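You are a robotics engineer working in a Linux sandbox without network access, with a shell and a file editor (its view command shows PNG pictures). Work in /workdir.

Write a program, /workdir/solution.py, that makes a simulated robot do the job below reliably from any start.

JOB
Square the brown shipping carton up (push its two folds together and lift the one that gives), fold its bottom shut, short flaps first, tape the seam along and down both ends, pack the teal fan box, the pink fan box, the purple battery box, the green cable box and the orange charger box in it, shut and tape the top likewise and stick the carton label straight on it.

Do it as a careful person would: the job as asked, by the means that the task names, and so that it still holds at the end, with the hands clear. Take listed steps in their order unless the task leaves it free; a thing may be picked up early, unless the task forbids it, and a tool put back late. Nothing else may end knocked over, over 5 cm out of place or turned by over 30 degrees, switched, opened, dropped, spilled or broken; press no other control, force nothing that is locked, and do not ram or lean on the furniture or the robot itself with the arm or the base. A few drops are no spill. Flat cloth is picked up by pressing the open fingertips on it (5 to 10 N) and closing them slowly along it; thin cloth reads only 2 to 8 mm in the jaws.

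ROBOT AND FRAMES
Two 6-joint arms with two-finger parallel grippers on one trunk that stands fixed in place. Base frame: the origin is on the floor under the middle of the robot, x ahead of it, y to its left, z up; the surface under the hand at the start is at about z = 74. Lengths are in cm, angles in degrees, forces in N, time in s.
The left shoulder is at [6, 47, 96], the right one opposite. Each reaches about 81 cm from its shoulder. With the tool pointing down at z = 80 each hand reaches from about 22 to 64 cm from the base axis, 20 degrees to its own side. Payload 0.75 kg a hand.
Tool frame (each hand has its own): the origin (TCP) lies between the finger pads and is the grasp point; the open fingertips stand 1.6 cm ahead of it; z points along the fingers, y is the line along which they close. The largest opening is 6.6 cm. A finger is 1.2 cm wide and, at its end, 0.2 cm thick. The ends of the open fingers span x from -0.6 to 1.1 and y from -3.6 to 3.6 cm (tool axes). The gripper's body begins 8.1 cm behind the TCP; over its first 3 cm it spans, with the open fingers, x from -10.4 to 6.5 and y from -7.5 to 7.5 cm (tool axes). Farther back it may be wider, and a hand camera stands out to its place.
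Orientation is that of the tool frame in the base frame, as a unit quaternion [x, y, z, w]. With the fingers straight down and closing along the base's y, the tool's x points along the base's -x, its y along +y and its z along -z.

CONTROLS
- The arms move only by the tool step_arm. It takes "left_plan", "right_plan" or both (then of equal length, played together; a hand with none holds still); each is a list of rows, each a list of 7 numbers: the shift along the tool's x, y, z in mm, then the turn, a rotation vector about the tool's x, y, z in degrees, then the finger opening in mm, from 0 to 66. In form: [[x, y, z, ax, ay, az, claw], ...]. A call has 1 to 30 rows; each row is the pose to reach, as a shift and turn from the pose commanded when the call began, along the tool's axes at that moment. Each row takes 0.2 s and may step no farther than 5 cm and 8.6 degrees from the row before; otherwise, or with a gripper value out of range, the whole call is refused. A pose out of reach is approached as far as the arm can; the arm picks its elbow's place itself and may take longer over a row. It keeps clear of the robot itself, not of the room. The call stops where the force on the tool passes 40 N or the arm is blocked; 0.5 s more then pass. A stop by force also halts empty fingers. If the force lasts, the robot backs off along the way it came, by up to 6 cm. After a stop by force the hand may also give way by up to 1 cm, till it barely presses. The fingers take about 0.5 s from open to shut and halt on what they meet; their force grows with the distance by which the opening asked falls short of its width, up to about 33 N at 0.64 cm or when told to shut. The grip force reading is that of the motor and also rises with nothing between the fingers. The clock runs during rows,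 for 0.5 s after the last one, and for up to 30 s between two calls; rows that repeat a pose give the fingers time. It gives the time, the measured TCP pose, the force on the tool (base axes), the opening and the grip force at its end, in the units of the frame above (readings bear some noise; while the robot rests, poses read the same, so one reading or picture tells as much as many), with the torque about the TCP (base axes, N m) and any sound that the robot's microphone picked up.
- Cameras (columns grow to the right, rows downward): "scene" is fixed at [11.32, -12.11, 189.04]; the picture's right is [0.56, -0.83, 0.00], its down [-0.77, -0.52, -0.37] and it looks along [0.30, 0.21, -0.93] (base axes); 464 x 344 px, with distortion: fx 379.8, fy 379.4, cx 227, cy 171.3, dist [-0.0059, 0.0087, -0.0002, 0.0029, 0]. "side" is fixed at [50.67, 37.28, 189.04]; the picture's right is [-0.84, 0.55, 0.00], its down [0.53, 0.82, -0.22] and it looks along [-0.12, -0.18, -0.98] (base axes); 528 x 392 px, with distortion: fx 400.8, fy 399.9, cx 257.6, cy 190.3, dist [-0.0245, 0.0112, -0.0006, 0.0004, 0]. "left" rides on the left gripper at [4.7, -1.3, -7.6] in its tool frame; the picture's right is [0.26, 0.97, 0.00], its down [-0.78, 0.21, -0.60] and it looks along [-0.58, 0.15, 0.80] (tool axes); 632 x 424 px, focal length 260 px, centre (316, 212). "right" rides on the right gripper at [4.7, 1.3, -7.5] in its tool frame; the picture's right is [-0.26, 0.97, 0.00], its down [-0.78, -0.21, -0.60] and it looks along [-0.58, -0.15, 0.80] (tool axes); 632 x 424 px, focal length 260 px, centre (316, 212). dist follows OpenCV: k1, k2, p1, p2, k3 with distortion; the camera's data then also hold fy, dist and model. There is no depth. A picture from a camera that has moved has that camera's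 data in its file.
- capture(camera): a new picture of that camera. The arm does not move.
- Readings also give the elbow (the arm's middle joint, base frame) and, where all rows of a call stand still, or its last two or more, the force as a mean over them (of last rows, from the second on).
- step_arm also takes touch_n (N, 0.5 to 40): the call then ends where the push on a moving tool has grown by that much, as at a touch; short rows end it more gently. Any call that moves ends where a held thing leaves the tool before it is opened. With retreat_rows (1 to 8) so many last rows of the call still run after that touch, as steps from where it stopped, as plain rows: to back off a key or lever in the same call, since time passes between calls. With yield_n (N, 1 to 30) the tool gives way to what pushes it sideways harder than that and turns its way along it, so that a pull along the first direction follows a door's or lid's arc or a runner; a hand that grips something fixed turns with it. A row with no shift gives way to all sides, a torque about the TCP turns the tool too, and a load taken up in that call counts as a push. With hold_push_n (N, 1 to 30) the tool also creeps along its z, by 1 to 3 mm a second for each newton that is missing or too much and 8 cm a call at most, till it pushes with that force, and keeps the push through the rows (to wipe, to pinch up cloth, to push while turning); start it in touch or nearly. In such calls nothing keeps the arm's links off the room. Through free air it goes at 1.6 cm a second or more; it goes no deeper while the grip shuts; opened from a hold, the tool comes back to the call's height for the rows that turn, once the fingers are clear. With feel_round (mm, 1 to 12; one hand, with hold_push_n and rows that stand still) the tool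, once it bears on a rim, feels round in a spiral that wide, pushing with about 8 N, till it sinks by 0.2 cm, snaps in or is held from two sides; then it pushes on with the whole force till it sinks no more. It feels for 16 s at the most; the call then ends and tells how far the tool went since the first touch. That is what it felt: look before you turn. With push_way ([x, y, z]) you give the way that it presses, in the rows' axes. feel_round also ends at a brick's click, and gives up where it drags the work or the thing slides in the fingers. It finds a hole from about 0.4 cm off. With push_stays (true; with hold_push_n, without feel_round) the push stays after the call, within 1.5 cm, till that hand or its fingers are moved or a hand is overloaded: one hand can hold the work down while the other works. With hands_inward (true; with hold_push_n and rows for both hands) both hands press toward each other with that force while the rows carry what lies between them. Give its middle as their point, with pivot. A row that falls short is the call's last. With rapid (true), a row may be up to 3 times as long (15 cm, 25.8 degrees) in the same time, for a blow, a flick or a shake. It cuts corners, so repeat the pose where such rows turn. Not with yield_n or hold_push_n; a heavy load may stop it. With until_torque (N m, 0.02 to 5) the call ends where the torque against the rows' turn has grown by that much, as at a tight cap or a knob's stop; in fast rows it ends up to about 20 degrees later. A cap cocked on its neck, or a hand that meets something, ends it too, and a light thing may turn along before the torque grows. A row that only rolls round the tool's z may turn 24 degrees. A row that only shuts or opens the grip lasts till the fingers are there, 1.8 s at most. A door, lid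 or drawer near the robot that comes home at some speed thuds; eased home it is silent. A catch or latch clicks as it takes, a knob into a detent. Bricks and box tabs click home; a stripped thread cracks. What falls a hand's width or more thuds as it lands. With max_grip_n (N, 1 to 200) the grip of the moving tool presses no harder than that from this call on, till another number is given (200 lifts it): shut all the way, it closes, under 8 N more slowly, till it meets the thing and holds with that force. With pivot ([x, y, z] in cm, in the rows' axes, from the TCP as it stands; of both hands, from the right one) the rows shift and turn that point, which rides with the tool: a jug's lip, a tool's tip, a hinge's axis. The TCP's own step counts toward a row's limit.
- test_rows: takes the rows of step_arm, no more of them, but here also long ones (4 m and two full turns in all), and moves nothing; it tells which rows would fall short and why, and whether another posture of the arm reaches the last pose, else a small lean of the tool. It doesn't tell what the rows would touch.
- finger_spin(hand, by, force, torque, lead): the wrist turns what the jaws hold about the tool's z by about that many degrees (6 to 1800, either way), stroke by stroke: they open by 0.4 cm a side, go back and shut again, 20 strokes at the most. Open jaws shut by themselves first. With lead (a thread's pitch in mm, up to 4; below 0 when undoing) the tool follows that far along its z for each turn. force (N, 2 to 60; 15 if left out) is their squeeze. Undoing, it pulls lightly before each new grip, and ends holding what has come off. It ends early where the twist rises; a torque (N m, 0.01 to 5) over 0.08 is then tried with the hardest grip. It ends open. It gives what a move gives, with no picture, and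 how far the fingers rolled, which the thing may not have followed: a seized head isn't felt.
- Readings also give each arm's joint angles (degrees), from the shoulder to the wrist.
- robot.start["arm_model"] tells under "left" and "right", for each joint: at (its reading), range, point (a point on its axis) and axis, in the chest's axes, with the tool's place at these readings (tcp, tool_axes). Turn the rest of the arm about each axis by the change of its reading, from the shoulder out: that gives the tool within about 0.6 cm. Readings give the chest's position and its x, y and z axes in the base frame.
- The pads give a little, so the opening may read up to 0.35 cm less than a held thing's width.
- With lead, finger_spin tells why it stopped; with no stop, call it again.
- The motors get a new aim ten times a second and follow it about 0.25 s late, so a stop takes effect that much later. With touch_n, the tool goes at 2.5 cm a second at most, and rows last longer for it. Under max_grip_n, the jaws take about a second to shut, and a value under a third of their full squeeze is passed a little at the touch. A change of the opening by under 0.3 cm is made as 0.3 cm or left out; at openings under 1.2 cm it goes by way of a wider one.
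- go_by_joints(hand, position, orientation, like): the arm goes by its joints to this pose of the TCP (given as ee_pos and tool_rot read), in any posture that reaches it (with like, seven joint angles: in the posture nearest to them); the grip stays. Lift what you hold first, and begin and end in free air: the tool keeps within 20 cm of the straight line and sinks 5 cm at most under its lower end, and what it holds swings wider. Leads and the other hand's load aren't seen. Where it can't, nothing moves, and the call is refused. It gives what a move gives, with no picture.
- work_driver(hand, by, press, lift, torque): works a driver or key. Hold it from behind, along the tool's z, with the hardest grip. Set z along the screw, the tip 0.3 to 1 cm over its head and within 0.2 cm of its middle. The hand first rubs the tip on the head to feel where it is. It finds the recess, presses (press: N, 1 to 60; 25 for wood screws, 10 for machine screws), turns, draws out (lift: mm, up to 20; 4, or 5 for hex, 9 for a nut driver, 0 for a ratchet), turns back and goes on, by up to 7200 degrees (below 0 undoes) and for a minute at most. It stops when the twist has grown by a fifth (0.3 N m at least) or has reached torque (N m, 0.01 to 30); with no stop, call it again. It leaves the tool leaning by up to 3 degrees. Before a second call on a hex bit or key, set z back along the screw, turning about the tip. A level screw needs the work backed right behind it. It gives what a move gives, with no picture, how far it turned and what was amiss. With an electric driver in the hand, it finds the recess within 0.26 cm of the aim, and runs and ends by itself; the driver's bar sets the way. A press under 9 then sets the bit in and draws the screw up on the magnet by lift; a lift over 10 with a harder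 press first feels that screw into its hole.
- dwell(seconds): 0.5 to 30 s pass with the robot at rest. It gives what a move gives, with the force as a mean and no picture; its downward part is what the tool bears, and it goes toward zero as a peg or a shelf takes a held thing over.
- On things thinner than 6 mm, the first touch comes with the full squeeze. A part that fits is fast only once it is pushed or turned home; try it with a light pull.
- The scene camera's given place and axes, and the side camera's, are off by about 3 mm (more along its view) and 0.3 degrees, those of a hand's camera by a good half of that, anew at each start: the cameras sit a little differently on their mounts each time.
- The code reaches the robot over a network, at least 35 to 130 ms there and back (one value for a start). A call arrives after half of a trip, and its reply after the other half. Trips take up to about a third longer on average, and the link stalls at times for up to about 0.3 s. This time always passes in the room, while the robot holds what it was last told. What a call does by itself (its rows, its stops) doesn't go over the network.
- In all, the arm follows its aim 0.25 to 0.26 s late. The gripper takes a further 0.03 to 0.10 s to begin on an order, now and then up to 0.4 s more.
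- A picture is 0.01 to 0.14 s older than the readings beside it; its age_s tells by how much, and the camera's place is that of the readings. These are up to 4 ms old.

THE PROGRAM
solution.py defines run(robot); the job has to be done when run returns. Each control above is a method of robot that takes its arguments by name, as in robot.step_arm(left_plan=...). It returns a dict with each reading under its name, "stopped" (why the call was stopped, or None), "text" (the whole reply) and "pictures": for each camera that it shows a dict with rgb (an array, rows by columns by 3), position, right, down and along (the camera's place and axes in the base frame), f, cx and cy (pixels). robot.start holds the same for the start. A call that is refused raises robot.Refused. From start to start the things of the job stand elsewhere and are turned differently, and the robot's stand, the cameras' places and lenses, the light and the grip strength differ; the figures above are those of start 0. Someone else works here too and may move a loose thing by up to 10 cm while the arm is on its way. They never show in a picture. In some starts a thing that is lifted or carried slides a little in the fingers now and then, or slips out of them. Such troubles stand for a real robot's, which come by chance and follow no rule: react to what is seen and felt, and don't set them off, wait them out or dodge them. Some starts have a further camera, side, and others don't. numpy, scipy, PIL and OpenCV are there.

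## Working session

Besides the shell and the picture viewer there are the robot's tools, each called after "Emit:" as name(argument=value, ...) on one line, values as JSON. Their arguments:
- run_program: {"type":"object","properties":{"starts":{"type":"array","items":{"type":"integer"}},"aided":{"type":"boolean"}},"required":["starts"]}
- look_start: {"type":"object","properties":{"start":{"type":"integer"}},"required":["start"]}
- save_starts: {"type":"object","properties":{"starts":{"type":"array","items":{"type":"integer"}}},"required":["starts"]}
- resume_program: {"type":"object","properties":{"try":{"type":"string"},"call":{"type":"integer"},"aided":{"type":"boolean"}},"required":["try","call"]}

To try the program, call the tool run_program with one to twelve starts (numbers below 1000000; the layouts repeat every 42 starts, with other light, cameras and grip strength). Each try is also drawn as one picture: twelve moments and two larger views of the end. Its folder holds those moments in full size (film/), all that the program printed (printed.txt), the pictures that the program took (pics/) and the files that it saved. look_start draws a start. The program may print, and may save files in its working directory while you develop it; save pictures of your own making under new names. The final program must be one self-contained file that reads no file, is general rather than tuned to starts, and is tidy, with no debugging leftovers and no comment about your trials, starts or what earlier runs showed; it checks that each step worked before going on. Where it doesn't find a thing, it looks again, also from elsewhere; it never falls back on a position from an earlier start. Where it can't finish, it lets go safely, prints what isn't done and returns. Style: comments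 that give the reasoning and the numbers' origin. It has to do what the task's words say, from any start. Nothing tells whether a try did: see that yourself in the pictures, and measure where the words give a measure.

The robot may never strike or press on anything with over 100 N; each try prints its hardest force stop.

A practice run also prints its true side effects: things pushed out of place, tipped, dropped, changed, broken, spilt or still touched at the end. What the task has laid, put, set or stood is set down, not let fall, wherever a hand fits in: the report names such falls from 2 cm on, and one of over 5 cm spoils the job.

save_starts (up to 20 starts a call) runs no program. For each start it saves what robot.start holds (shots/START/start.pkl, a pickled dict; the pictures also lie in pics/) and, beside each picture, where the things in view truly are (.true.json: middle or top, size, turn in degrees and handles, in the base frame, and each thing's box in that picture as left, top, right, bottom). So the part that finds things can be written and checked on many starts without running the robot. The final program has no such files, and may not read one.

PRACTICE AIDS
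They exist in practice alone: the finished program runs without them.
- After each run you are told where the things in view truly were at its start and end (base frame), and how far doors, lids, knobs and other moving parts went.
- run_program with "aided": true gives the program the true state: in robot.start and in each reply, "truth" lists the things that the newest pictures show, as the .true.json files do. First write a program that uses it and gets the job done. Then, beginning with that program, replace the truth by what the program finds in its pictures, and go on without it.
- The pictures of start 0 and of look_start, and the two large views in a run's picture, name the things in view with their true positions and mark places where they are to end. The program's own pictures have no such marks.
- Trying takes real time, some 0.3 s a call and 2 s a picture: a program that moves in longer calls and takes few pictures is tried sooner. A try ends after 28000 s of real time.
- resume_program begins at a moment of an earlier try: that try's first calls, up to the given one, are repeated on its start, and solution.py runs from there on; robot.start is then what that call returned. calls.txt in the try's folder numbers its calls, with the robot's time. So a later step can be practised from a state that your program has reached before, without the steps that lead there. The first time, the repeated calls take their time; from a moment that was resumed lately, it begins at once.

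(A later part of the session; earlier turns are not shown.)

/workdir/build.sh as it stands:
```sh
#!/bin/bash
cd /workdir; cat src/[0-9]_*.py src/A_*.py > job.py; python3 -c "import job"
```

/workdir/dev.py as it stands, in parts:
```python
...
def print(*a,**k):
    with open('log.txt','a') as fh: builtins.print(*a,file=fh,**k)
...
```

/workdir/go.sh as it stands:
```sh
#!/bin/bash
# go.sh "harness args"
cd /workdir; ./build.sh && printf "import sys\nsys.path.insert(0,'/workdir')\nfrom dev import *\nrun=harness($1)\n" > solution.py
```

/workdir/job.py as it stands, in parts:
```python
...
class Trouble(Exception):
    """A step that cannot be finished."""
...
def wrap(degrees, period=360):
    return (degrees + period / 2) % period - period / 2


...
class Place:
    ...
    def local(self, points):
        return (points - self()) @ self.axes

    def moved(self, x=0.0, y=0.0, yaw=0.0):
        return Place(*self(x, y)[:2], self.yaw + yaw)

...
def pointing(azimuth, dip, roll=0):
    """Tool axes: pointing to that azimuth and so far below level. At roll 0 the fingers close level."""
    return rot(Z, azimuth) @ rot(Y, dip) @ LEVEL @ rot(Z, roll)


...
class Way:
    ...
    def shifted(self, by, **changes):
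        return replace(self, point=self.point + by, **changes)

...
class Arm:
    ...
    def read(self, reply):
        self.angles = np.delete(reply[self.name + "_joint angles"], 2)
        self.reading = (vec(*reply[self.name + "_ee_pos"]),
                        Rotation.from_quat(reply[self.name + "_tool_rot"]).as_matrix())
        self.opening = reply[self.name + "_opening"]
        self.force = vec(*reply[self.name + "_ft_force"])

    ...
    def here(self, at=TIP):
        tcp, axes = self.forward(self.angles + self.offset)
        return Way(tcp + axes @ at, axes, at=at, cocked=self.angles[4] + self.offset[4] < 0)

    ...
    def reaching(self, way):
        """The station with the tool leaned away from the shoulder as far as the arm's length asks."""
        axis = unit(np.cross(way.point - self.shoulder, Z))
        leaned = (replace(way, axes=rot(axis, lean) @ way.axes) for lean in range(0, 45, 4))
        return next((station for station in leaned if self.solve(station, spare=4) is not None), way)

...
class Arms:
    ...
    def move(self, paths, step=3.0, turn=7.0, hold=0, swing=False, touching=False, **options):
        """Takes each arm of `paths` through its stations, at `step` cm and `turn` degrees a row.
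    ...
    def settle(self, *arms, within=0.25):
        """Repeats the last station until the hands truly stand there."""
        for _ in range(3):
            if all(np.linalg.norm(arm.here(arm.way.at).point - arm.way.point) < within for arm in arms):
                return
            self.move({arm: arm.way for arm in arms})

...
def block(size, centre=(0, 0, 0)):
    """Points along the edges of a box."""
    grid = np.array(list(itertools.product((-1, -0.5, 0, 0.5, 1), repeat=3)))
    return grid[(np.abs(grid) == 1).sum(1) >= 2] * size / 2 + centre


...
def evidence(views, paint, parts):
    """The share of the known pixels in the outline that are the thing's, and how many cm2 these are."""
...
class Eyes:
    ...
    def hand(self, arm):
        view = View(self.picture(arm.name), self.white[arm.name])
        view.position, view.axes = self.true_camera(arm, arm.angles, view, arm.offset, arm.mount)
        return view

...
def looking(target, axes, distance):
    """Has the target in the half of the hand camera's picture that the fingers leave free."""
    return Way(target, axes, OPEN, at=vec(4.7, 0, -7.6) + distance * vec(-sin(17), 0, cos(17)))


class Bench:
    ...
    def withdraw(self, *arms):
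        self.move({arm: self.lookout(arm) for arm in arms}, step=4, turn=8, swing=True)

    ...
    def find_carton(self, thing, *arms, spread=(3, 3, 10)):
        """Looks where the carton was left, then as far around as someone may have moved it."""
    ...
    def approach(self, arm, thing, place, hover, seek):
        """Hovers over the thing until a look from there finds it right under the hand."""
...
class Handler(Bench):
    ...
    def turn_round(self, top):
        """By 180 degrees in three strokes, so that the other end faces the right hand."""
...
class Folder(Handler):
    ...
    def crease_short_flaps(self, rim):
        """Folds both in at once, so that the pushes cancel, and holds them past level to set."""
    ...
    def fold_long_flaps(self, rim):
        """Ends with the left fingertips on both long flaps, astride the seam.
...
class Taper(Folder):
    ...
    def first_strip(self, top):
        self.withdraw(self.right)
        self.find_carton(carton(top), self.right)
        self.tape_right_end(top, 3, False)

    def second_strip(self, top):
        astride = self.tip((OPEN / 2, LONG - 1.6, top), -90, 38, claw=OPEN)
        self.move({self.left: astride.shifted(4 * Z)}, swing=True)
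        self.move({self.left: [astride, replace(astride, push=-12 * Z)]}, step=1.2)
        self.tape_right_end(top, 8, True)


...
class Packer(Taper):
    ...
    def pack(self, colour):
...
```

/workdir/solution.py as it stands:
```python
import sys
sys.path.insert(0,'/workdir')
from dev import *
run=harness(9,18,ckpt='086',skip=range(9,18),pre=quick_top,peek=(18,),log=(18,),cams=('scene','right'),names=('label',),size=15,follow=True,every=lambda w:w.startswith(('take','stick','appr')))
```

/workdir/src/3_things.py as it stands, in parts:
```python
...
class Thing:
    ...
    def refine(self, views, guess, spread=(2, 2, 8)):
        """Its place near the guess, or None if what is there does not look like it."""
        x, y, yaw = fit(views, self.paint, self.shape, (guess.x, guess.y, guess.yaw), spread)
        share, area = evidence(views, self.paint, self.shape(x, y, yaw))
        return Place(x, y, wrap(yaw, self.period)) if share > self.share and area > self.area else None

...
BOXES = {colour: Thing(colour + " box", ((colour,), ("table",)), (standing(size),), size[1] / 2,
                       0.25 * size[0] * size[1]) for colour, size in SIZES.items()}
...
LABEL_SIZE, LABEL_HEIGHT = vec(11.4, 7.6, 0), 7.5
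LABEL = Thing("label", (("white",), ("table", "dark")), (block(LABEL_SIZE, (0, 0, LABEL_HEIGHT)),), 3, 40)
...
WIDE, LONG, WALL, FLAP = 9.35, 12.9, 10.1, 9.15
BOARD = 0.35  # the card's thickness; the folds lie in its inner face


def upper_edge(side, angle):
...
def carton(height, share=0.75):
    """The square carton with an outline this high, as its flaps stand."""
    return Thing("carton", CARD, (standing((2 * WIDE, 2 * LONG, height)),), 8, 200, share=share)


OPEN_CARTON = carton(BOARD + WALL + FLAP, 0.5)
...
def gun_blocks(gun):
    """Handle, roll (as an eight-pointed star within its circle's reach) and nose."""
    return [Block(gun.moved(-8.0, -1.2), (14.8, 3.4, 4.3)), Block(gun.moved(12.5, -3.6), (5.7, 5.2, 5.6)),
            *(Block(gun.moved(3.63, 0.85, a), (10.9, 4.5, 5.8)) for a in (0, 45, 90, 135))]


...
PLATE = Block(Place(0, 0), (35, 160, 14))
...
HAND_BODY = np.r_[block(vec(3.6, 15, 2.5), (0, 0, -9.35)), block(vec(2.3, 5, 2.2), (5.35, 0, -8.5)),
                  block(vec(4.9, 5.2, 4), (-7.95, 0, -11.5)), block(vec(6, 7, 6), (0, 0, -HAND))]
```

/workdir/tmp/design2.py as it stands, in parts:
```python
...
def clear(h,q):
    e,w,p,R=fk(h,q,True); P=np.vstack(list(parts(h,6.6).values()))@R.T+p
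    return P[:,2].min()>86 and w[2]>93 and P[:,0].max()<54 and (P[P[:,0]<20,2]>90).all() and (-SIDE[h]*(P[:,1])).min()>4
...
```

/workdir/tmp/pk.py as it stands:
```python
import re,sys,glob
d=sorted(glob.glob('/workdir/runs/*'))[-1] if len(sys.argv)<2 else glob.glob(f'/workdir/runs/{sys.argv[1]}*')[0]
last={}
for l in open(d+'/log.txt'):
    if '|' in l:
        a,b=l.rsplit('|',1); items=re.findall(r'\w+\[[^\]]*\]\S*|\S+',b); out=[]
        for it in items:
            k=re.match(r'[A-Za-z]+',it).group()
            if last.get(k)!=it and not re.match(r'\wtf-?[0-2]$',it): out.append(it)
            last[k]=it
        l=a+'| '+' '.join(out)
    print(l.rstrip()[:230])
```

Emit:
resume_program(try="086_start13", call=247, aided=true)

```text
start 13: the program ran to its end; ended at 559 s after 136 calls; force stops 0; side effects: none; picture: runs/112_start13/film.png
truly, at the start (base frame, cm): brown shipping carton middle [31.7, 21.4, 74.2], turned -85.0 degrees; teal fan box middle [54.3, 35.9, 77.3], turned 176.0 degrees; brown shipping carton inside top [27.3, 21.0, 83.3], turned -85.0 degrees; pink fan box middle [52.5, 50.7, 77.3], turned -108.0 degrees; purple battery box middle [24.6, 47.3, 75.2], turned 79.0 degrees; green cable box middle [35.6, 38.8, 75.2], turned -166.0 degrees; orange charger box middle [32.9, 48.0, 75.7], turned -128.0 degrees; carton label middle [59.6, -34.6, 81.5], turned -96.0 degrees; brown shipping carton back wall middle [33.1, 3.4, 75.2], turned to 178.0 degrees (shut 90.0, open 0.0); brown shipping carton back bottom flap middle [23.5, 2.7, 75.2], turned to 0.0 degrees (shut 90.0, open 0.0); brown shipping carton right wall middle [33.4, -0.1, 74.5], turned to 2.0 degrees (shut 90.0, open 0.0); brown shipping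 carton right bottom flap middle [24.2, -0.8, 74.5], turned to -0.0 degrees (shut 90.0, open 0.0); brown shipping carton back top flap middle [42.7, 4.2, 75.2], turned to 0.0 degrees (shut 90.0, open 0.0); brown shipping carton right top flap middle [42.6, 0.7, 74.5], turned to -0.0 degrees (shut 90.0, open 0.0); brown shipping carton front bottom flap middle [22.1, 20.6, 74.2], turned to 0.0 degrees (shut 90.0, open 0.0); brown shipping carton left wall middle [31.4, 24.9, 74.9], turned to 2.0 degrees (shut 90.0, open 0.0)
truly, at the end (base frame, cm): brown shipping carton middle [28.0, 4.1, 79.2], turned 94.0 degrees; teal fan box middle [54.6, 35.8, 77.3], turned 177.0 degrees; pink fan box middle [52.5, 50.7, 77.3], turned -108.0 degrees; purple battery box middle [24.6, 47.3, 75.2], turned 79.0 degrees; green cable box middle [35.6, 38.8, 75.2], turned -166.0 degrees; orange charger box middle [32.9, 48.0, 75.7], turned -128.0 degrees; carton label middle [41.8, 5.1, 84.5], turned 4.0 degrees; brown shipping carton right top flap middle [36.6, 13.2, 83.9], turned to 90.0 degrees (shut 90.0, open 0.0); brown shipping carton left top flap middle [37.6, -3.0, 83.9], turned to 90.0 degrees (shut 90.0, open 0.0); brown shipping carton right wall middle [36.2, 17.7, 79.2], turned to 88.0 degrees (shut 90.0, open 0.0); brown shipping carton left wall middle [38.1, -7.6, 79.2], turned to 88.0 degrees (shut 90.0, open 0.0); brown shipping carton front top flap middle [32.6, 4.4, 84.3], turned to 90.2 degrees (shut 90.0, open 0.0); red tape gun middle [39.3, -28.8, 76.9], turned 10.0 degrees; brown shipping carton back top flap middle [41.7, 5.7, 84.3], turned to 90.3 degrees (shut 90.0, open 0.0); brown shipping carton back wall middle [46.3, 6.1, 79.2], turned to 92.0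 degrees (shut 90.0, open 0.0)
truly, parts that move: brown shipping carton back wall turns from 90 (shut) to 0 (open) degrees: 178 at the start, 91.9 to 178 on the way, 92 at the end; brown shipping carton back bottom flap turns from 90 (shut) to 0 (open) degrees: 0 at the start, 0 to 90 on the way, 90 at the end; brown shipping carton right wall turns from 90 (shut) to 0 (open) degrees: 2 at the start, 2 to 88.1 on the way, 88 at the end; brown shipping carton right bottom flap turns from 90 (shut) to 0 (open) degrees: -0 at the start, -0 to 89.9 on the way, 89.8 at the end; brown shipping carton back top flap turns from 90 (shut) to 0 (open) degrees: 0 at the start, -1.5 to 90.3 on the way, 90.3 at the end; brown shipping carton right top flap turns from 90 (shut) to 0 (open) degrees: -0 at the start, -1.3 to 109.6 on the way, 90 at the end; brown shipping carton front bottom flap turns from 90 (shut) to 0 (open) degrees: 0 at the start, 0 to 90.1 on the way, 90 at the end; brown shipping carton left wall turns from 90 (shut) to 0 (open) degrees: 2 at the start, 2 to 88.1 on the way, 88 at the end
```

```bash
cd /workdir; python3 tmp/pk.py 112 | grep -v "^grip\|'heard': 'rip" | cut -c1-210 | sed -n '/^strip/,$p'
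```

```text
strip ['rip, rip', 'rip, rip'] ['rip', 'snap, rip', 'snap']
#322 approach:887 R e[-0.2 -0.1 -0.5] F[-8 -2 -2] o6.6 | C[28.0 3.9 79.2]94/90 btf90 carton[59.6 -34.6 81.5]-96/0 ftf90 label[62.2 -34.9 77.7]-96/0 ltf90 rtf90
approach label [ 59.6 -35.   -6. ] [ 59.3 -35.1  -6.8]
dip 35
#328 take_label:1556 R e[0.4 0.3 0.4] F[3 2 -3] o3.0 |
[ 28.9  11.7 125.2  73.8 -29.6  36.2] [ 27.5  11.9 125.8  76.1 -28.4  37.1]
#331 take_label:1558 R e[0.0 0.0 0.1] F[-2 -2 2] o3.0 |
#334 take_label:1560 R e[0.0 0.1 0.0] F[-3 -0 1] o3.0 |
#337 take_label:1562 R e[0.5 -0.0 1.0] F[-12 -3 16] o0.0 | carton[59.9 -34.7 82.5]-97/0
#340 take_label:1563 R e[0.2 0.0 -0.2] F[2 2 -4] o0.0 | carton[59.1 -34.6 83.0]-97/10
#343 take_label:1564 R e[0.1 0.0 0.1] F[3 2 -3] o0.0 | carton[55.7 -34.3 85.1]-97/41
#346 take_label:1565 R e[-0.2 -0.1 0.1] F[4 3 -2] o0.0 | carton[53.4 -34.3 93.1]-97/39
#349 stick_label:1578 R e[-0.1 -0.2 -0.6] F[-3 -4 1] o0.0 L e[-0.2 0.3 -1.0] F[-5 5 -3] o6.6 | carton[41.6 3.9 92.5]4/39
#353 stick_label:1581 R e[0.0 0.0 0.4] F[1 1 2] o0.0 | carton[41.8 4.2 90.4]4/39
#356 stick_label:1581 R e[-0.0 -0.0 -0.0] F[1 -0 1] o0.0 | carton[41.8 4.1 88.0]3/39
#359 stick_label:1581 R e[-0.0 -0.0 -0.2] F[0 0 1] o0.0 | carton[41.7 4.7 86.8]4/26
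#362 stick_label:1581 R e[0.1 -0.0 -0.0] F[0 -0 2] o0.0 | carton[41.9 5.0 85.9]3/15
#365 stick_label:1581 R e[0.0 0.1 0.1] F[-4 -3 2] o0.0 | C[28.0 4.1 79.2]94/90 carton[41.8 5.2 85.3]4/0
#368 stick_label:1582 L e[0.3 0.0 0.2] F[0 -0 1] o4.0 |
#371 stick_label:1583 L e[-0.1 0.2 0.2] F[-4 7 18] o4.0 |
#374 stick_label:1584 R e[-0.0 -0.1 -0.6] F[5 4 -4] o1.0 | C[28.0 4.0 79.2]94/90 carton[41.8 5.0 84.8]4/0
#377 stick_label:1585 R e[-0.1 -0.0 -0.0] F[4 4 -4] o1.0 | carton[41.8 5.0 84.5]4/0
#380 stick_label:1586 R e[-0.0 0.1 -0.0] F[5 3 -4] o1.0 |
#383 stick_label:1587 L e[-0.2 0.1 -0.7] F[-0 0 -4] o4.0 R e[0.2 -0.3 0.2] F[5 2 -3] o0.0 | C[28.0 4.1 79.2]94/90 carton[41.8 5.1 84.5]4/0
== 18 sticking the label on: call 384 t=559 cpu=1 carton 37.3 4.6 4 |
```

View /workdir/runs/112_start13/peek0.png

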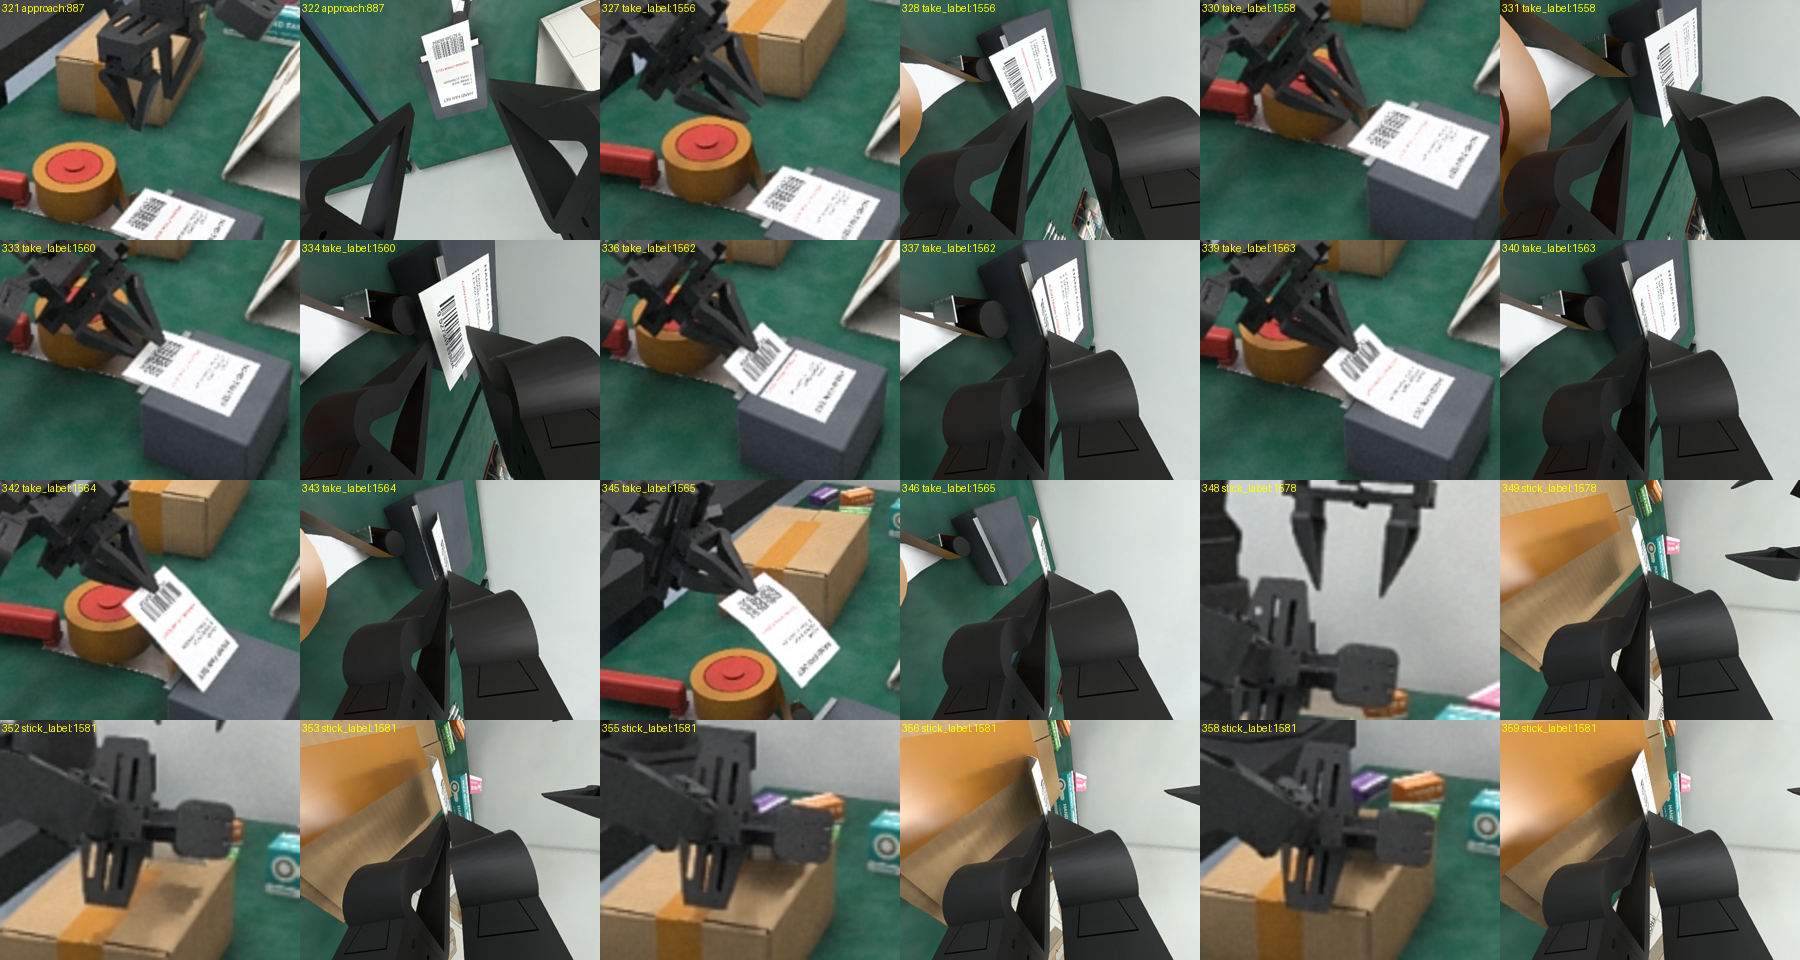

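View /workdir/runs/112_start13/peek1.png

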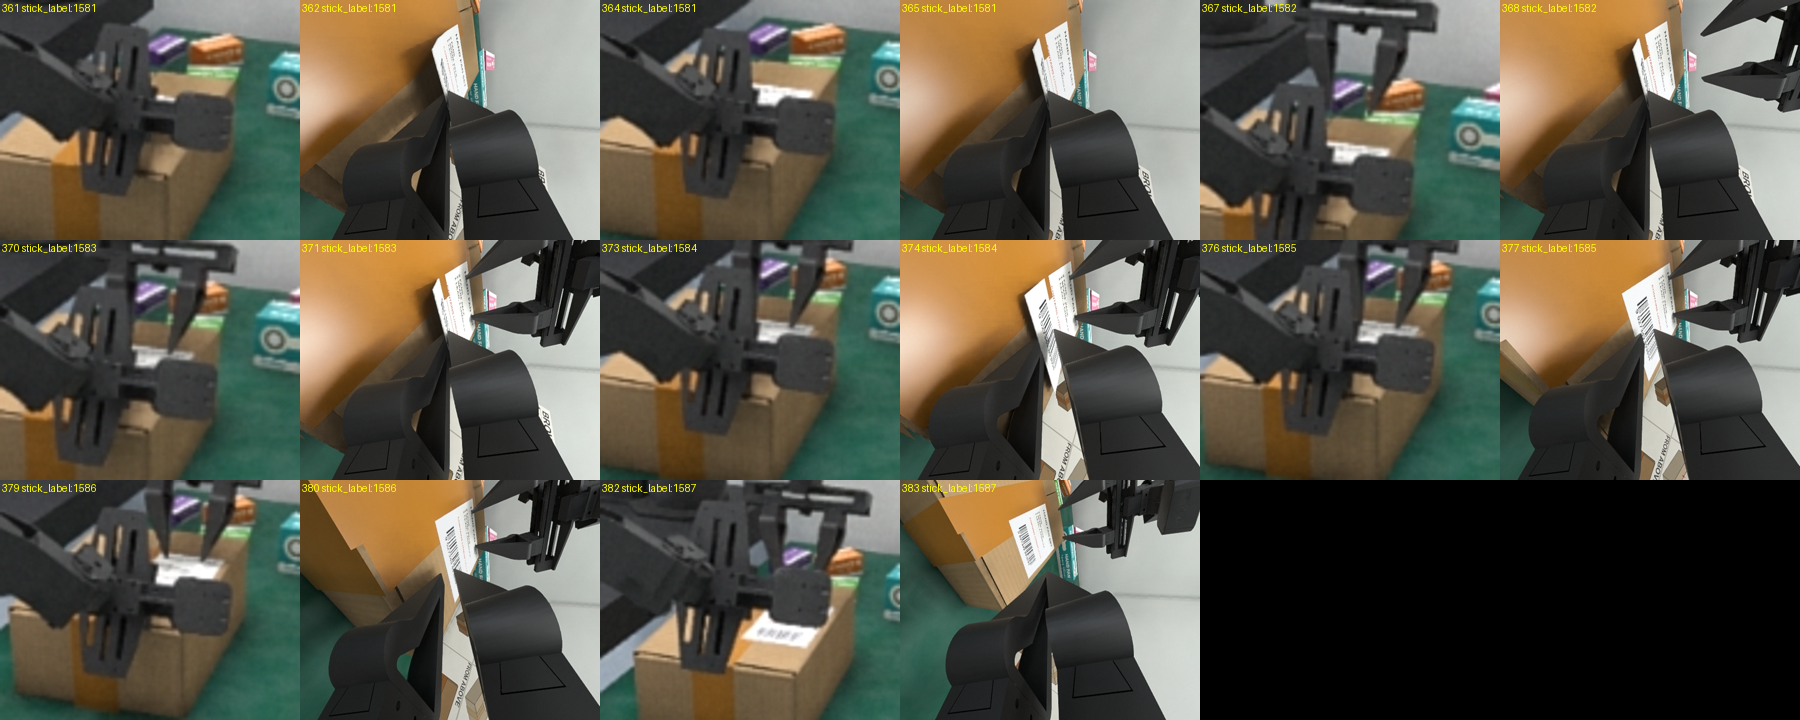

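```bash
cd /workdir; cat > src/9_label.py <<'E'


# ---------------------------------------------------------------------------------------------
# The label
# ---------------------------------------------------------------------------------------------

HELD = LABEL_SIZE[0] / 2 - 1.6  # from its middle to the fingertips, within the 2.4 cm that overhang the feeder
LABEL_ASIDE = 4.6  # from the seam to its middle: the leaflet shows it centred on a long flap
STUCK_LABEL = replace(LABEL, paint=(("white",), ("table", "brown")), parts=(block(LABEL_SIZE, (0, 0, TOP)),))


class Labeller(Packer):

    def take_label(self):
        """Pinches its free end, as level as the tape gun and the robot's base plate allow, and peels it off."""
        right = self.right

        def hover(label):
            self.label = label
            return right.reaching(looking(label(0, 0, LABEL_HEIGHT), label.axes @ DOWN, 24))

        def station(dip, claw, back=0.0, height=0.0):
            return Way(self.label(-HELD - back, 0, LABEL_HEIGHT + height), self.label.axes @ pointing(0, dip, 90), claw,
                       cocked=True)

        def cost(dip):
            way = station(dip, 3, 3)
            gap = min(b.gap(way.tcp + HAND_BODY @ way.axes.T).min() for b in (PLATE, *gun_blocks(self.gun)))
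            return dip + 30 * max(1 - gap, 0)

        self.approach(right, LABEL, self.label, hover, self.seek_label)
        dip = min(range(25, 56, 5), key=cost)
        self.move({right: station(dip, 3, 3, 8)}, swing=True)
        self.move({right: station(dip, 3, 3)}, step=2)
        self.arms.settle(right, within=0.12)
        # The hand rises as it shuts, or the upper fingertip would come down on the feeder's edge.
        self.move({right: [station(dip, 3), station(dip, 1.8, 0, 0.3), station(dip, 0, 0, 0.9)]}, step=1, hold=4, touching=True)
        self.move({right: [station(dip, 0, 0.5, 2), station(dip, 0, 3, 6)]}, step=0.7)
        self.move({right: station(25, 0, 5, 14)}, step=1.5)

    def over_flap(self, height, back=0.0, claw=0.0):
        """The label's held end over its place. At a dip of 25 degrees the lower finger lies almost flat."""
        twist = rot(Y, self.twist)
        return Way(self.carton(LABEL_ASIDE, -HELD - back, TOP + height), self.carton.axes @ pointing(90, 25, 90) @ twist.T,
                   claw, cocked=True)

    def aim_label(self):
        """Holds the label over the carton and turns it straight; tells whether there is one in the fingers."""
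        def shape(along, across, twist, droop):
            axes = self.carton.axes @ rot(Z, 90) @ rot(Y, droop) @ rot(Z, twist)
            return [self.right.here().point + (block(LABEL_SIZE) + (HELD + along, across, 0)) @ axes.T]

        self.twist = 0.0
        self.move({self.right: self.over_flap(9),
                   self.left: looking(self.carton(LABEL_ASIDE, 0, TOP + 5), pointing(-90, 70), 22)}, swing=True)
        for _ in range(3):
            self.arms.settle(self.right)
            views = [self.eyes.hand(self.left)]
            numbers = fit(views, STUCK_LABEL.paint, shape, (0, 0, 0, 39), (1, 1.5, 20, 5))
            share, area = evidence(views, STUCK_LABEL.paint, shape(*numbers))
            print('label', np.round(numbers, 1), share, area)
            if share < 0.7 or area < 40:
                return False
            if abs(numbers[2]) < 2:
                break
            self.twist += numbers[2]
            self.move({self.right: self.over_flap(9)})
        return True

    def stick_label(self):
        """The free end goes down first. The left hand holds it there while the right one draws away, then smooths it."""
        left, right = self.both

        def pressing(y, height, claw, down=0.0):
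            return Way(self.carton(LABEL_ASIDE, y, TOP + height), self.carton.axes @ pointing(-90, 65), claw, -down * Z)

        for _ in range(3):
            self.take_label()
            if self.aim_label():
                break
            self.withdraw(*self.both)
        else:
            raise Trouble("the label does not come off its feeder")
        self.move({right: self.over_flap(0.6)}, step=0.8, touching=True)
        self.move({left: pressing(3, 4, 4)}, swing=True)
        self.move({left: pressing(3, 0, 4, 8)}, step=1)
        self.move({right: [self.over_flap(1, 0, 1), self.over_flap(1, 1.5, 1), self.over_flap(1.2, 4, 1),
                           self.over_flap(8, 8, 1)]}, step=0.7)
        self.withdraw(right)
        for claw in (0.8, 3.2, 5.6):
            for end in (-5.1, 5.1):
                self.move({left: [replace(left.way.shifted(1.2 * Z), push=0 * Z), pressing(-end / 4, 1.2, claw),
                                  pressing(-end / 4, 0, claw, 7), pressing(end, 0, claw, 7)]}, step=0.8)
        self.move({left: pressing(5, 5, OPEN)})
        self.withdraw(left)
        self.check_label()

    def check_label(self):
        views = self.find_carton(carton(TOP), *self.both)
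        label = STUCK_LABEL.refine(views, self.carton.moved(LABEL_ASIDE, 0, 90))
        print('stuck', label and (self.carton.local(label()), wrap(label.yaw - self.carton.yaw - 90, 180)))
        if label is None or abs(wrap(label.yaw - self.carton.yaw - 90, 180)) > 6:
            raise Trouble("the label does not lie straight on the carton")
E
python3 - <<'E'
p='/workdir/src/3_things.py'; s=open(p).read()
s=s.replace('''BOARD = 0.35  # the card's thickness; the folds lie in its inner face
''','''BOARD = 0.35  # the card's thickness; the folds lie in its inner face
BOTTOM, TOP = 19.4, 10.4  # height of the shut bottom while it stands on its top flaps, and of the shut top
''')
open(p,'w').write(s)
E
cat > src/A_run.py <<'E'


# ---------------------------------------------------------------------------------------------
# The job
# ---------------------------------------------------------------------------------------------

class Job(Labeller):

    def shut(self, top):
        self.crease_short_flaps(top - BOARD)
        self.fold_long_flaps(top - BOARD)

    def shut_top(self):
        self.boxes.clear()
        self.withdraw(*self.both)
        self.find_carton(OPEN_CARTON, *self.both)
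        self.shut(TOP)

    def steps(self):
        return [("finding the things", self.survey),
                ("squaring the carton", self.square),
                ("standing it bottom up", self.stand_on_head),
                ("folding the bottom shut", lambda: self.shut(BOTTOM)),
                ("taping the bottom to one end", lambda: self.first_strip(BOTTOM)),
                ("turning the carton round", lambda: self.turn_round(BOTTOM)),
                ("taping the bottom to the other end", lambda: self.second_strip(BOTTOM)),
                ("laying the carton over", self.lay_over),
                ("standing it upright", self.stand_upright),
                *((f"packing the {colour} box", lambda colour=colour: self.pack(colour)) for colour in BOXES),
                ("folding the top shut", self.shut_top),
                ("taping the top to one end", lambda: self.first_strip(TOP)),
                ("turning the carton round", lambda: self.turn_round(TOP)),
                ("taping the top to the other end", lambda: self.second_strip(TOP)),
                ("sticking the label on", self.stick_label)]
E
./go.sh "0,18,names=('label',)"
```

```text
(no output)
```

Emit:
run_program(starts=[100,101,102,103], aided=true)

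```text
start 100: the program ran to its end; ended at 315 s after 183 calls; force stops 1, the hardest at 40 N; side effects: set carton back bottom is still touched; set carton front bottom is still touched; set gun is still touched; picture: runs/113_start100/film.png
truly, at the start (base frame, cm): brown shipping carton middle [36.6, 16.0, 74.2], turned -95.0 degrees; teal fan box middle [58.8, 23.0, 77.3], turned -85.0 degrees; brown shipping carton inside top [32.2, 16.3, 83.3], turned -95.0 degrees; pink fan box middle [50.6, 51.0, 77.3], turned -155.0 degrees; purple battery box middle [44.3, 32.9, 75.2], turned -1.0 degrees; green cable box middle [34.8, 45.3, 75.2], turned -179.0 degrees; orange charger box middle [34.6, 33.8, 75.7], turned 159.0 degrees; carton label middle [61.8, -26.8, 81.5], turned -96.0 degrees; brown shipping carton back bottom flap middle [25.5, -1.2, 75.2], turned to 0.0 degrees (shut 90.0, open 0.0); brown shipping carton back wall middle [35.1, -2.0, 75.2], turned to 178.0 degrees (shut 90.0, open 0.0); brown shipping carton right bottom flap middle [25.6, -4.7, 74.5], turned to -0.0 degrees (shut 90.0, open 0.0); brown shipping carton right wall middle [34.8, -5.5, 74.5], turned to 2.0 degrees (shut 90.0, open 0.0); brown shipping carton front bottom flap middle [27.0, 16.8, 74.2], turned to 0.0 degrees (shut 90.0, open 0.0); brown shipping carton back top flap middle [44.7, -2.7, 75.2], turned to 0.0 degrees (shut 90.0, open 0.0); brown shipping carton left bottom flap middle [27.7, 20.2, 74.9], turned to 0.0 degrees (shut 90.0, open 0.0); brown shipping carton left wall middle [36.9, 19.5, 74.9], turned to 2.0 degrees (shut 90.0, open 0.0)
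truly, at the end (base frame, cm): brown shipping carton middle [43.9, 3.6, 88.1], turned 91.0 degrees; teal fan box middle [58.8, 23.0, 77.3], turned -85.0 degrees; brown shipping carton inside top [34.7, 3.4, 92.6], turned 91.0 degrees; pink fan box middle [50.6, 51.0, 77.3], turned -155.0 degrees; purple battery box middle [44.3, 32.9, 75.2], turned -1.0 degrees; green cable box middle [34.8, 45.3, 75.2], turned -179.0 degrees; orange charger box middle [34.8, 34.3, 75.7], turned 162.0 degrees; carton label middle [61.8, -26.8, 81.5], turned -96.0 degrees; brown shipping carton right bottom flap middle [34.3, 11.8, 92.8], turned to 90.0 degrees (shut 90.0, open 0.0); brown shipping carton right wall middle [34.4, 16.3, 88.1], turned to 88.0 degrees (shut 90.0, open 0.0); red tape gun middle [39.9, -24.7, 77.3], turned -7.0 degrees; brown shipping carton back bottom flap middle [30.1, 3.8, 93.2], turned to 90.3 degrees (shut 90.0, open 0.0); brown shipping carton front bottom flap middle [39.3, 3.5, 93.2], turned to 90.3 degrees (shut 90.0, open 0.0); brown shipping carton back wall middle [25.5, 3.7, 88.1], turned to 92.0 degrees (shut 90.0, open 0.0); brown shipping carton left top flap middle [35.0, -9.0, 78.9], turned to -0.0 degrees (shut 90.0, open 0.0); brown shipping carton left wall middle [35.0, -9.0, 88.1], turned to 88.0 degrees (shut 90.0, open 0.0)
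truly, parts that move: brown shipping carton back bottom flap turns from 90 (shut) to 0 (open) degrees: 0 at the start, 0 to 90.3 on the way, 90.3 at the end; brown shipping carton back wall turns from 90 (shut) to 0 (open) degrees: 178 at the start, 45 to 178 on the way, 92 at the end; brown shipping carton right bottom flap turns from 90 (shut) to 0 (open) degrees: -0 at the start, -1.3 to 110.5 on the way, 90 at the end; brown shipping carton right wall turns from 90 (shut) to 0 (open) degrees: 2 at the start, 2 to 135 on the way, 88 at the end; brown shipping carton front bottom flap turns from 90 (shut) to 0 (open) degrees: 0 at the start, 0 to 90.3 on the way, 90.3 at the end; brown shipping carton back top flap turns from 90 (shut) to 0 (open) degrees: 0 at the start, -0.1 to 0.9 on the way, 0.1 at the end; brown shipping carton left bottom flap turns from 90 (shut) to 0 (open) degrees: 0 at the start, -1.5 to 109.9 on the way, 90 at the end; brown shipping carton left wall turns from 90 (shut) to 0 (open) degrees: 2 at the start, 2 to 135 on the way, 88 at the end

start 101: the program ran to its end; ended at 97 s after 56 calls; force stops 0; side effects: none; picture: runs/113_start101/film.png
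truly, at the start (base frame, cm): brown shipping carton middle [36.2, 12.0, 74.2], turned -94.0 degrees; teal fan box middle [48.9, 31.9, 77.3], turned -178.0 degrees; brown shipping carton inside top [31.7, 12.4, 83.3], turned -94.0 degrees; pink fan box middle [51.9, 47.7, 77.3], turned -61.0 degrees; purple battery box middle [27.9, 32.0, 75.2], turned 135.0 degrees; green cable box middle [25.9, 43.4, 75.2], turned -89.0 degrees; orange charger box middle [37.4, 48.0, 75.7], turned -45.0 degrees; carton label middle [58.7, -40.3, 81.5], turned -97.0 degrees; brown shipping carton back bottom flap middle [25.3, -5.2, 75.2], turned to 0.0 degrees (shut 90.0, open 0.0); brown shipping carton front bottom flap middle [26.5, 12.7, 74.2], turned to 0.0 degrees (shut 90.0, open 0.0); brown shipping carton left bottom flap middle [27.2, 16.2, 74.9], turned to 0.0 degrees (shut 90.0, open 0.0); brown shipping carton back wall middle [34.9, -5.9, 75.2], turned to 178.0 degrees (shut 90.0, open 0.0); brown shipping carton left wall middle [36.4, 15.5, 74.9], turned to 2.0 degrees (shut 90.0, open 0.0); brown shipping carton right bottom flap middle [25.4, -8.8, 74.5], turned to -0.0 degrees (shut 90.0, open 0.0); brown shipping carton right wall middle [34.6, -9.4, 74.5], turned to 2.0 degrees (shut 90.0, open 0.0); brown shipping carton back top flap middle [44.5, -6.6, 75.2], turned to 0.0 degrees (shut 90.0, open 0.0)
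truly, at the end (base frame, cm): brown shipping carton middle [35.9, 3.3, 74.2], turned -93.0 degrees; teal fan box middle [49.1, 31.9, 77.3], turned -178.0 degrees; pink fan box middle [51.9, 47.7, 77.3], turned -61.0 degrees; purple battery box middle [27.9, 32.0, 75.2], turned 135.0 degrees; green cable box middle [25.9, 43.4, 75.2], turned -89.0 degrees; orange charger box middle [37.4, 48.0, 75.7], turned -45.0 degrees; carton label middle [58.7, -40.3, 81.5], turned -97.0 degrees; brown shipping carton right bottom flap middle [26.0, -8.7, 83.4], turned to -0.0 degrees (shut 90.0, open 0.0); brown shipping carton left bottom flap middle [27.4, 16.6, 83.4], turned to 0.0 degrees (shut 90.0, open 0.0); brown shipping carton back bottom flap middle [26.3, 4.2, 92.5], turned to 0.0 degrees (shut 90.0, open 0.0); brown shipping carton right wall middle [35.2, -9.2, 83.4], turned to 91.3 degrees (shut 90.0, open 0.0); brown shipping carton left wall middle [36.6, 16.1, 83.4], turned to 91.3 degrees (shut 90.0, open 0.0); brown shipping carton back wall middle [35.9, 3.7, 92.5], turned to 88.7 degrees (shut 90.0, open 0.0); brown shipping carton front bottom flap middle [26.3, 3.8, 74.2], turned to 0.1 degrees (shut 90.0, open 0.0); brown shipping carton right top flap middle [44.5, -9.7, 83.4], turned to -0.0 degrees (shut 90.0, open 0.0); brown shipping carton left top flap middle [45.8, 15.6, 83.4], turned to 0.0 degrees (shut 90.0, open 0.0)
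truly, parts that move: brown shipping carton back bottom flap turns from 90 (shut) to 0 (open) degrees: 0 at the start, 0 to 0 on the way, 0 at the end; brown shipping carton front bottom flap turns from 90 (shut) to 0 (open) degrees: 0 at the start, 0 to 0.1 on the way, 0.1 at the end; brown shipping carton left bottom flap turns from 90 (shut) to 0 (open) degrees: 0 at the start, 0 to 0 on the way, 0 at the end; brown shipping carton back wall turns from 90 (shut) to 0 (open) degrees: 178 at the start, 45 to 178 on the way, 88.7 at the end; brown shipping carton left wall turns from 90 (shut) to 0 (open) degrees: 2 at the start, 2 to 135 on the way, 91.3 at the end; brown shipping carton right bottom flap turns from 90 (shut) to 0 (open) degrees: -0 at the start, -0 to -0 on the way, -0 at the end; brown shipping carton right wall turns from 90 (shut) to 0 (open) degrees: 2 at the start, 2 to 135 on the way, 91.3 at the end; brown shipping carton back top flap turns from 90 (shut) to 0 (open) degrees: 0 at the start, 0 to 0 on the way, 0 at the end

start 102: the program ran to its end; ended at 53 s after 41 calls; force stops 1, the hardest at 40 N; side effects: none; picture: runs/113_start102/film.png
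truly, at the start (base frame, cm): brown shipping carton middle [31.4, 11.9, 74.2], turned -86.0 degrees; teal fan box middle [46.1, 33.6, 77.3], turned 7.0 degrees; brown shipping carton inside top [27.0, 11.6, 83.3], turned -86.0 degrees; pink fan box middle [47.3, 42.6, 77.3], turned 2.0 degrees; purple battery box middle [37.8, 52.5, 75.2], turned 69.0 degrees; green cable box middle [24.9, 30.8, 75.2], turned 73.0 degrees; orange charger box middle [28.4, 48.0, 75.7], turned -68.0 degrees; carton label middle [61.4, -36.2, 81.5], turned -89.0 degrees; brown shipping carton back wall middle [32.7, -6.0, 75.2], turned to 178.0 degrees (shut 90.0, open 0.0); brown shipping carton back bottom flap middle [23.1, -6.7, 75.2], turned to 0.0 degrees (shut 90.0, open 0.0); brown shipping carton right wall middle [33.0, -9.5, 74.5], turned to 2.0 degrees (shut 90.0, open 0.0); brown shipping carton right bottom flap middle [23.7, -10.2, 74.5], turned to -0.0 degrees (shut 90.0, open 0.0); brown shipping carton front bottom flap middle [21.8, 11.2, 74.2], turned to 0.0 degrees (shut 90.0, open 0.0); brown shipping carton back top flap middle [42.3, -5.3, 75.2], turned to 0.0 degrees (shut 90.0, open 0.0); brown shipping carton left wall middle [31.2, 15.4, 74.9], turned to 2.0 degrees (shut 90.0, open 0.0); brown shipping carton left bottom flap middle [21.9, 14.8, 74.9], turned to 0.0 degrees (shut 90.0, open 0.0)
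truly, at the end (base frame, cm): teal fan box middle [46.1, 33.6, 77.3], turned 7.0 degrees; brown shipping carton inside top [28.2, 11.8, 83.4], turned -85.0 degrees; pink fan box middle [47.3, 42.6, 77.3], turned 2.0 degrees; purple battery box middle [37.8, 52.5, 75.2], turned 69.0 degrees; green cable box middle [24.9, 30.8, 75.2], turned 73.0 degrees; orange charger box middle [28.4, 48.0, 75.7], turned -68.0 degrees; carton label middle [61.4, -36.2, 81.5], turned -89.0 degrees; red tape gun middle [39.7, -25.9, 76.9], turned 13.0 degrees; brown shipping carton right wall middle [34.4, -9.3, 74.5], turned to 2.0 degrees (shut 90.0, open 0.0); brown shipping carton left wall middle [32.3, 15.6, 74.9], turned to 2.0 degrees (shut 90.0, open 0.0); brown shipping carton back wall middle [34.1, -5.8, 75.2], turned to 178.0 degrees (shut 90.0, open 0.0); brown shipping carton right bottom flap middle [25.2, -10.1, 74.5], turned to 0.0 degrees (shut 90.0, open 0.0); brown shipping carton left bottom flap middle [23.1, 14.9, 74.9], turned to 0.0 degrees (shut 90.0, open 0.0); brown shipping carton left top flap middle [41.5, 16.4, 74.9], turned to 0.0 degrees (shut 90.0, open 0.0); brown shipping carton back top flap middle [43.7, -5.0, 75.2], turned to 0.0 degrees (shut 90.0, open 0.0); brown shipping carton back bottom flap middle [24.5, -6.6, 75.2], turned to 0.0 degrees (shut 90.0, open 0.0)
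truly, parts that move: brown shipping carton back wall turns from 90 (shut) to 0 (open) degrees: 178 at the start, 178 to 178 on the way, 178 at the end; brown shipping carton back bottom flap turns from 90 (shut) to 0 (open) degrees: 0 at the start, 0 to 0 on the way, 0 at the end; brown shipping carton right wall turns from 90 (shut) to 0 (open) degrees: 2 at the start, 2 to 2 on the way, 2 at the end; brown shipping carton right bottom flap turns from 90 (shut) to 0 (open) degrees: -0 at the start, -0 to -0 on the way, 0 at the end; brown shipping carton front bottom flap turns from 90 (shut) to 0 (open) degrees: 0 at the start, 0 to 0 on the way, 0 at the end; brown shipping carton back top flap turns from 90 (shut) to 0 (open) degrees: 0 at the start, 0 to 0 on the way, 0 at the end; brown shipping carton left wall turns from 90 (shut) to 0 (open) degrees: 2 at the start, 2 to 2 on the way, 2 at the end; brown shipping carton left bottom flap turns from 90 (shut) to 0 (open) degrees: 0 at the start, 0 to 0 on the way, 0 at the end

start 103: the program ran to its end; ended at 53 s after 42 calls; force stops 1, the hardest at 40 N; side effects: set carton back is still touched; picture: runs/113_start103/film.png
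truly, at the start (base frame, cm): brown shipping carton middle [31.5, 12.6, 74.2], turned -72.0 degrees; teal fan box middle [45.7, 33.6, 77.3], turned -8.0 degrees; brown shipping carton inside top [27.3, 11.2, 83.3], turned -72.0 degrees; pink fan box middle [48.6, 43.6, 77.3], turned -180.0 degrees; purple battery box middle [26.1, 30.7, 75.2], turned 2.0 degrees; green cable box middle [37.1, 53.9, 75.2], turned 174.0 degrees; orange charger box middle [30.5, 41.6, 75.7], turned 69.0 degrees; carton label middle [44.3, -43.5, 81.5], turned -124.0 degrees; brown shipping carton back wall middle [37.2, -4.5, 75.2], turned to 178.0 degrees (shut 90.0, open 0.0); brown shipping carton back bottom flap middle [28.1, -7.5, 75.2], turned to 0.0 degrees (shut 90.0, open 0.0); brown shipping carton back top flap middle [46.4, -1.4, 75.2], turned to 0.0 degrees (shut 90.0, open 0.0); brown shipping carton left wall middle [30.4, 15.9, 74.9], turned to 2.0 degrees (shut 90.0, open 0.0); brown shipping carton front bottom flap middle [22.4, 9.5, 74.2], turned to 0.0 degrees (shut 90.0, open 0.0); brown shipping carton front top flap middle [40.7, 15.6, 74.2], turned to 0.0 degrees (shut 90.0, open 0.0); brown shipping carton left bottom flap middle [21.6, 13.0, 74.9], turned to 0.0 degrees (shut 90.0, open 0.0); brown shipping carton left top flap middle [39.2, 18.8, 74.9], turned to 0.0 degrees (shut 90.0, open 0.0)
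truly, at the end (base frame, cm): teal fan box middle [45.7, 33.6, 77.3], turned -8.0 degrees; brown shipping carton inside top [29.9, 13.0, 83.4], turned -85.0 degrees; pink fan box middle [48.6, 43.6, 77.3], turned -180.0 degrees; purple battery box middle [26.1, 30.7, 75.2], turned 2.0 degrees; green cable box middle [37.1, 53.9, 75.2], turned 174.0 degrees; orange charger box middle [30.5, 41.6, 75.7], turned 69.0 degrees; carton label middle [44.3, -43.5, 81.5], turned -124.0 degrees; brown shipping carton left wall middle [34.1, 16.9, 74.9], turned to 2.0 degrees (shut 90.0, open 0.0); red tape gun middle [45.8, -23.4, 76.9], turned 6.0 degrees; brown shipping carton back wall middle [36.0, -4.5, 75.2], turned to 178.0 degrees (shut 90.0, open 0.0); brown shipping carton right bottom flap middle [27.1, -8.8, 74.5], turned to -0.0 degrees (shut 90.0, open 0.0); brown shipping carton left bottom flap middle [24.8, 16.1, 74.9], turned to 0.0 degrees (shut 90.0, open 0.0); brown shipping carton left top flap middle [43.3, 17.8, 74.9], turned to 0.0 degrees (shut 90.0, open 0.0); brown shipping carton back top flap middle [45.6, -3.6, 75.2], turned to 0.0 degrees (shut 90.0, open 0.0); brown shipping carton back bottom flap middle [26.4, -5.4, 75.2], turned to 0.0 degrees (shut 90.0, open 0.0); brown shipping carton front bottom flap middle [24.8, 12.5, 74.2], turned to 0.1 degrees (shut 90.0, open 0.0)
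truly, parts that move: brown shipping carton back wall turns from 90 (shut) to 0 (open) degrees: 178 at the start, 178 to 178 on the way, 178 at the end; brown shipping carton back bottom flap turns from 90 (shut) to 0 (open) degrees: 0 at the start, 0 to 0 on the way, 0 at the end; brown shipping carton back top flap turns from 90 (shut) to 0 (open) degrees: 0 at the start, 0 to 0 on the way, 0 at the end; brown shipping carton left wall turns from 90 (shut) to 0 (open) degrees: 2 at the start, 2 to 2 on the way, 2 at the end; brown shipping carton front bottom flap turns from 90 (shut) to 0 (open) degrees: 0 at the start, 0 to 0.1 on the way, 0.1 at the end; brown shipping carton front top flap turns from 90 (shut) to 0 (open) degrees: 0 at the start, 0 to 0.1 on the way, 0.1 at the end; brown shipping carton left bottom flap turns from 90 (shut) to 0 (open) degrees: 0 at the start, 0 to 0 on the way, 0 at the end; brown shipping carton left top flap turns from 90 (shut) to 0 (open) degrees: 0 at the start, 0 to 0 on the way, 0 at the end
```

```bash
cd /workdir; ls runs | tail -4
```

```text
113_start100
113_start101
113_start102
113_start103
```

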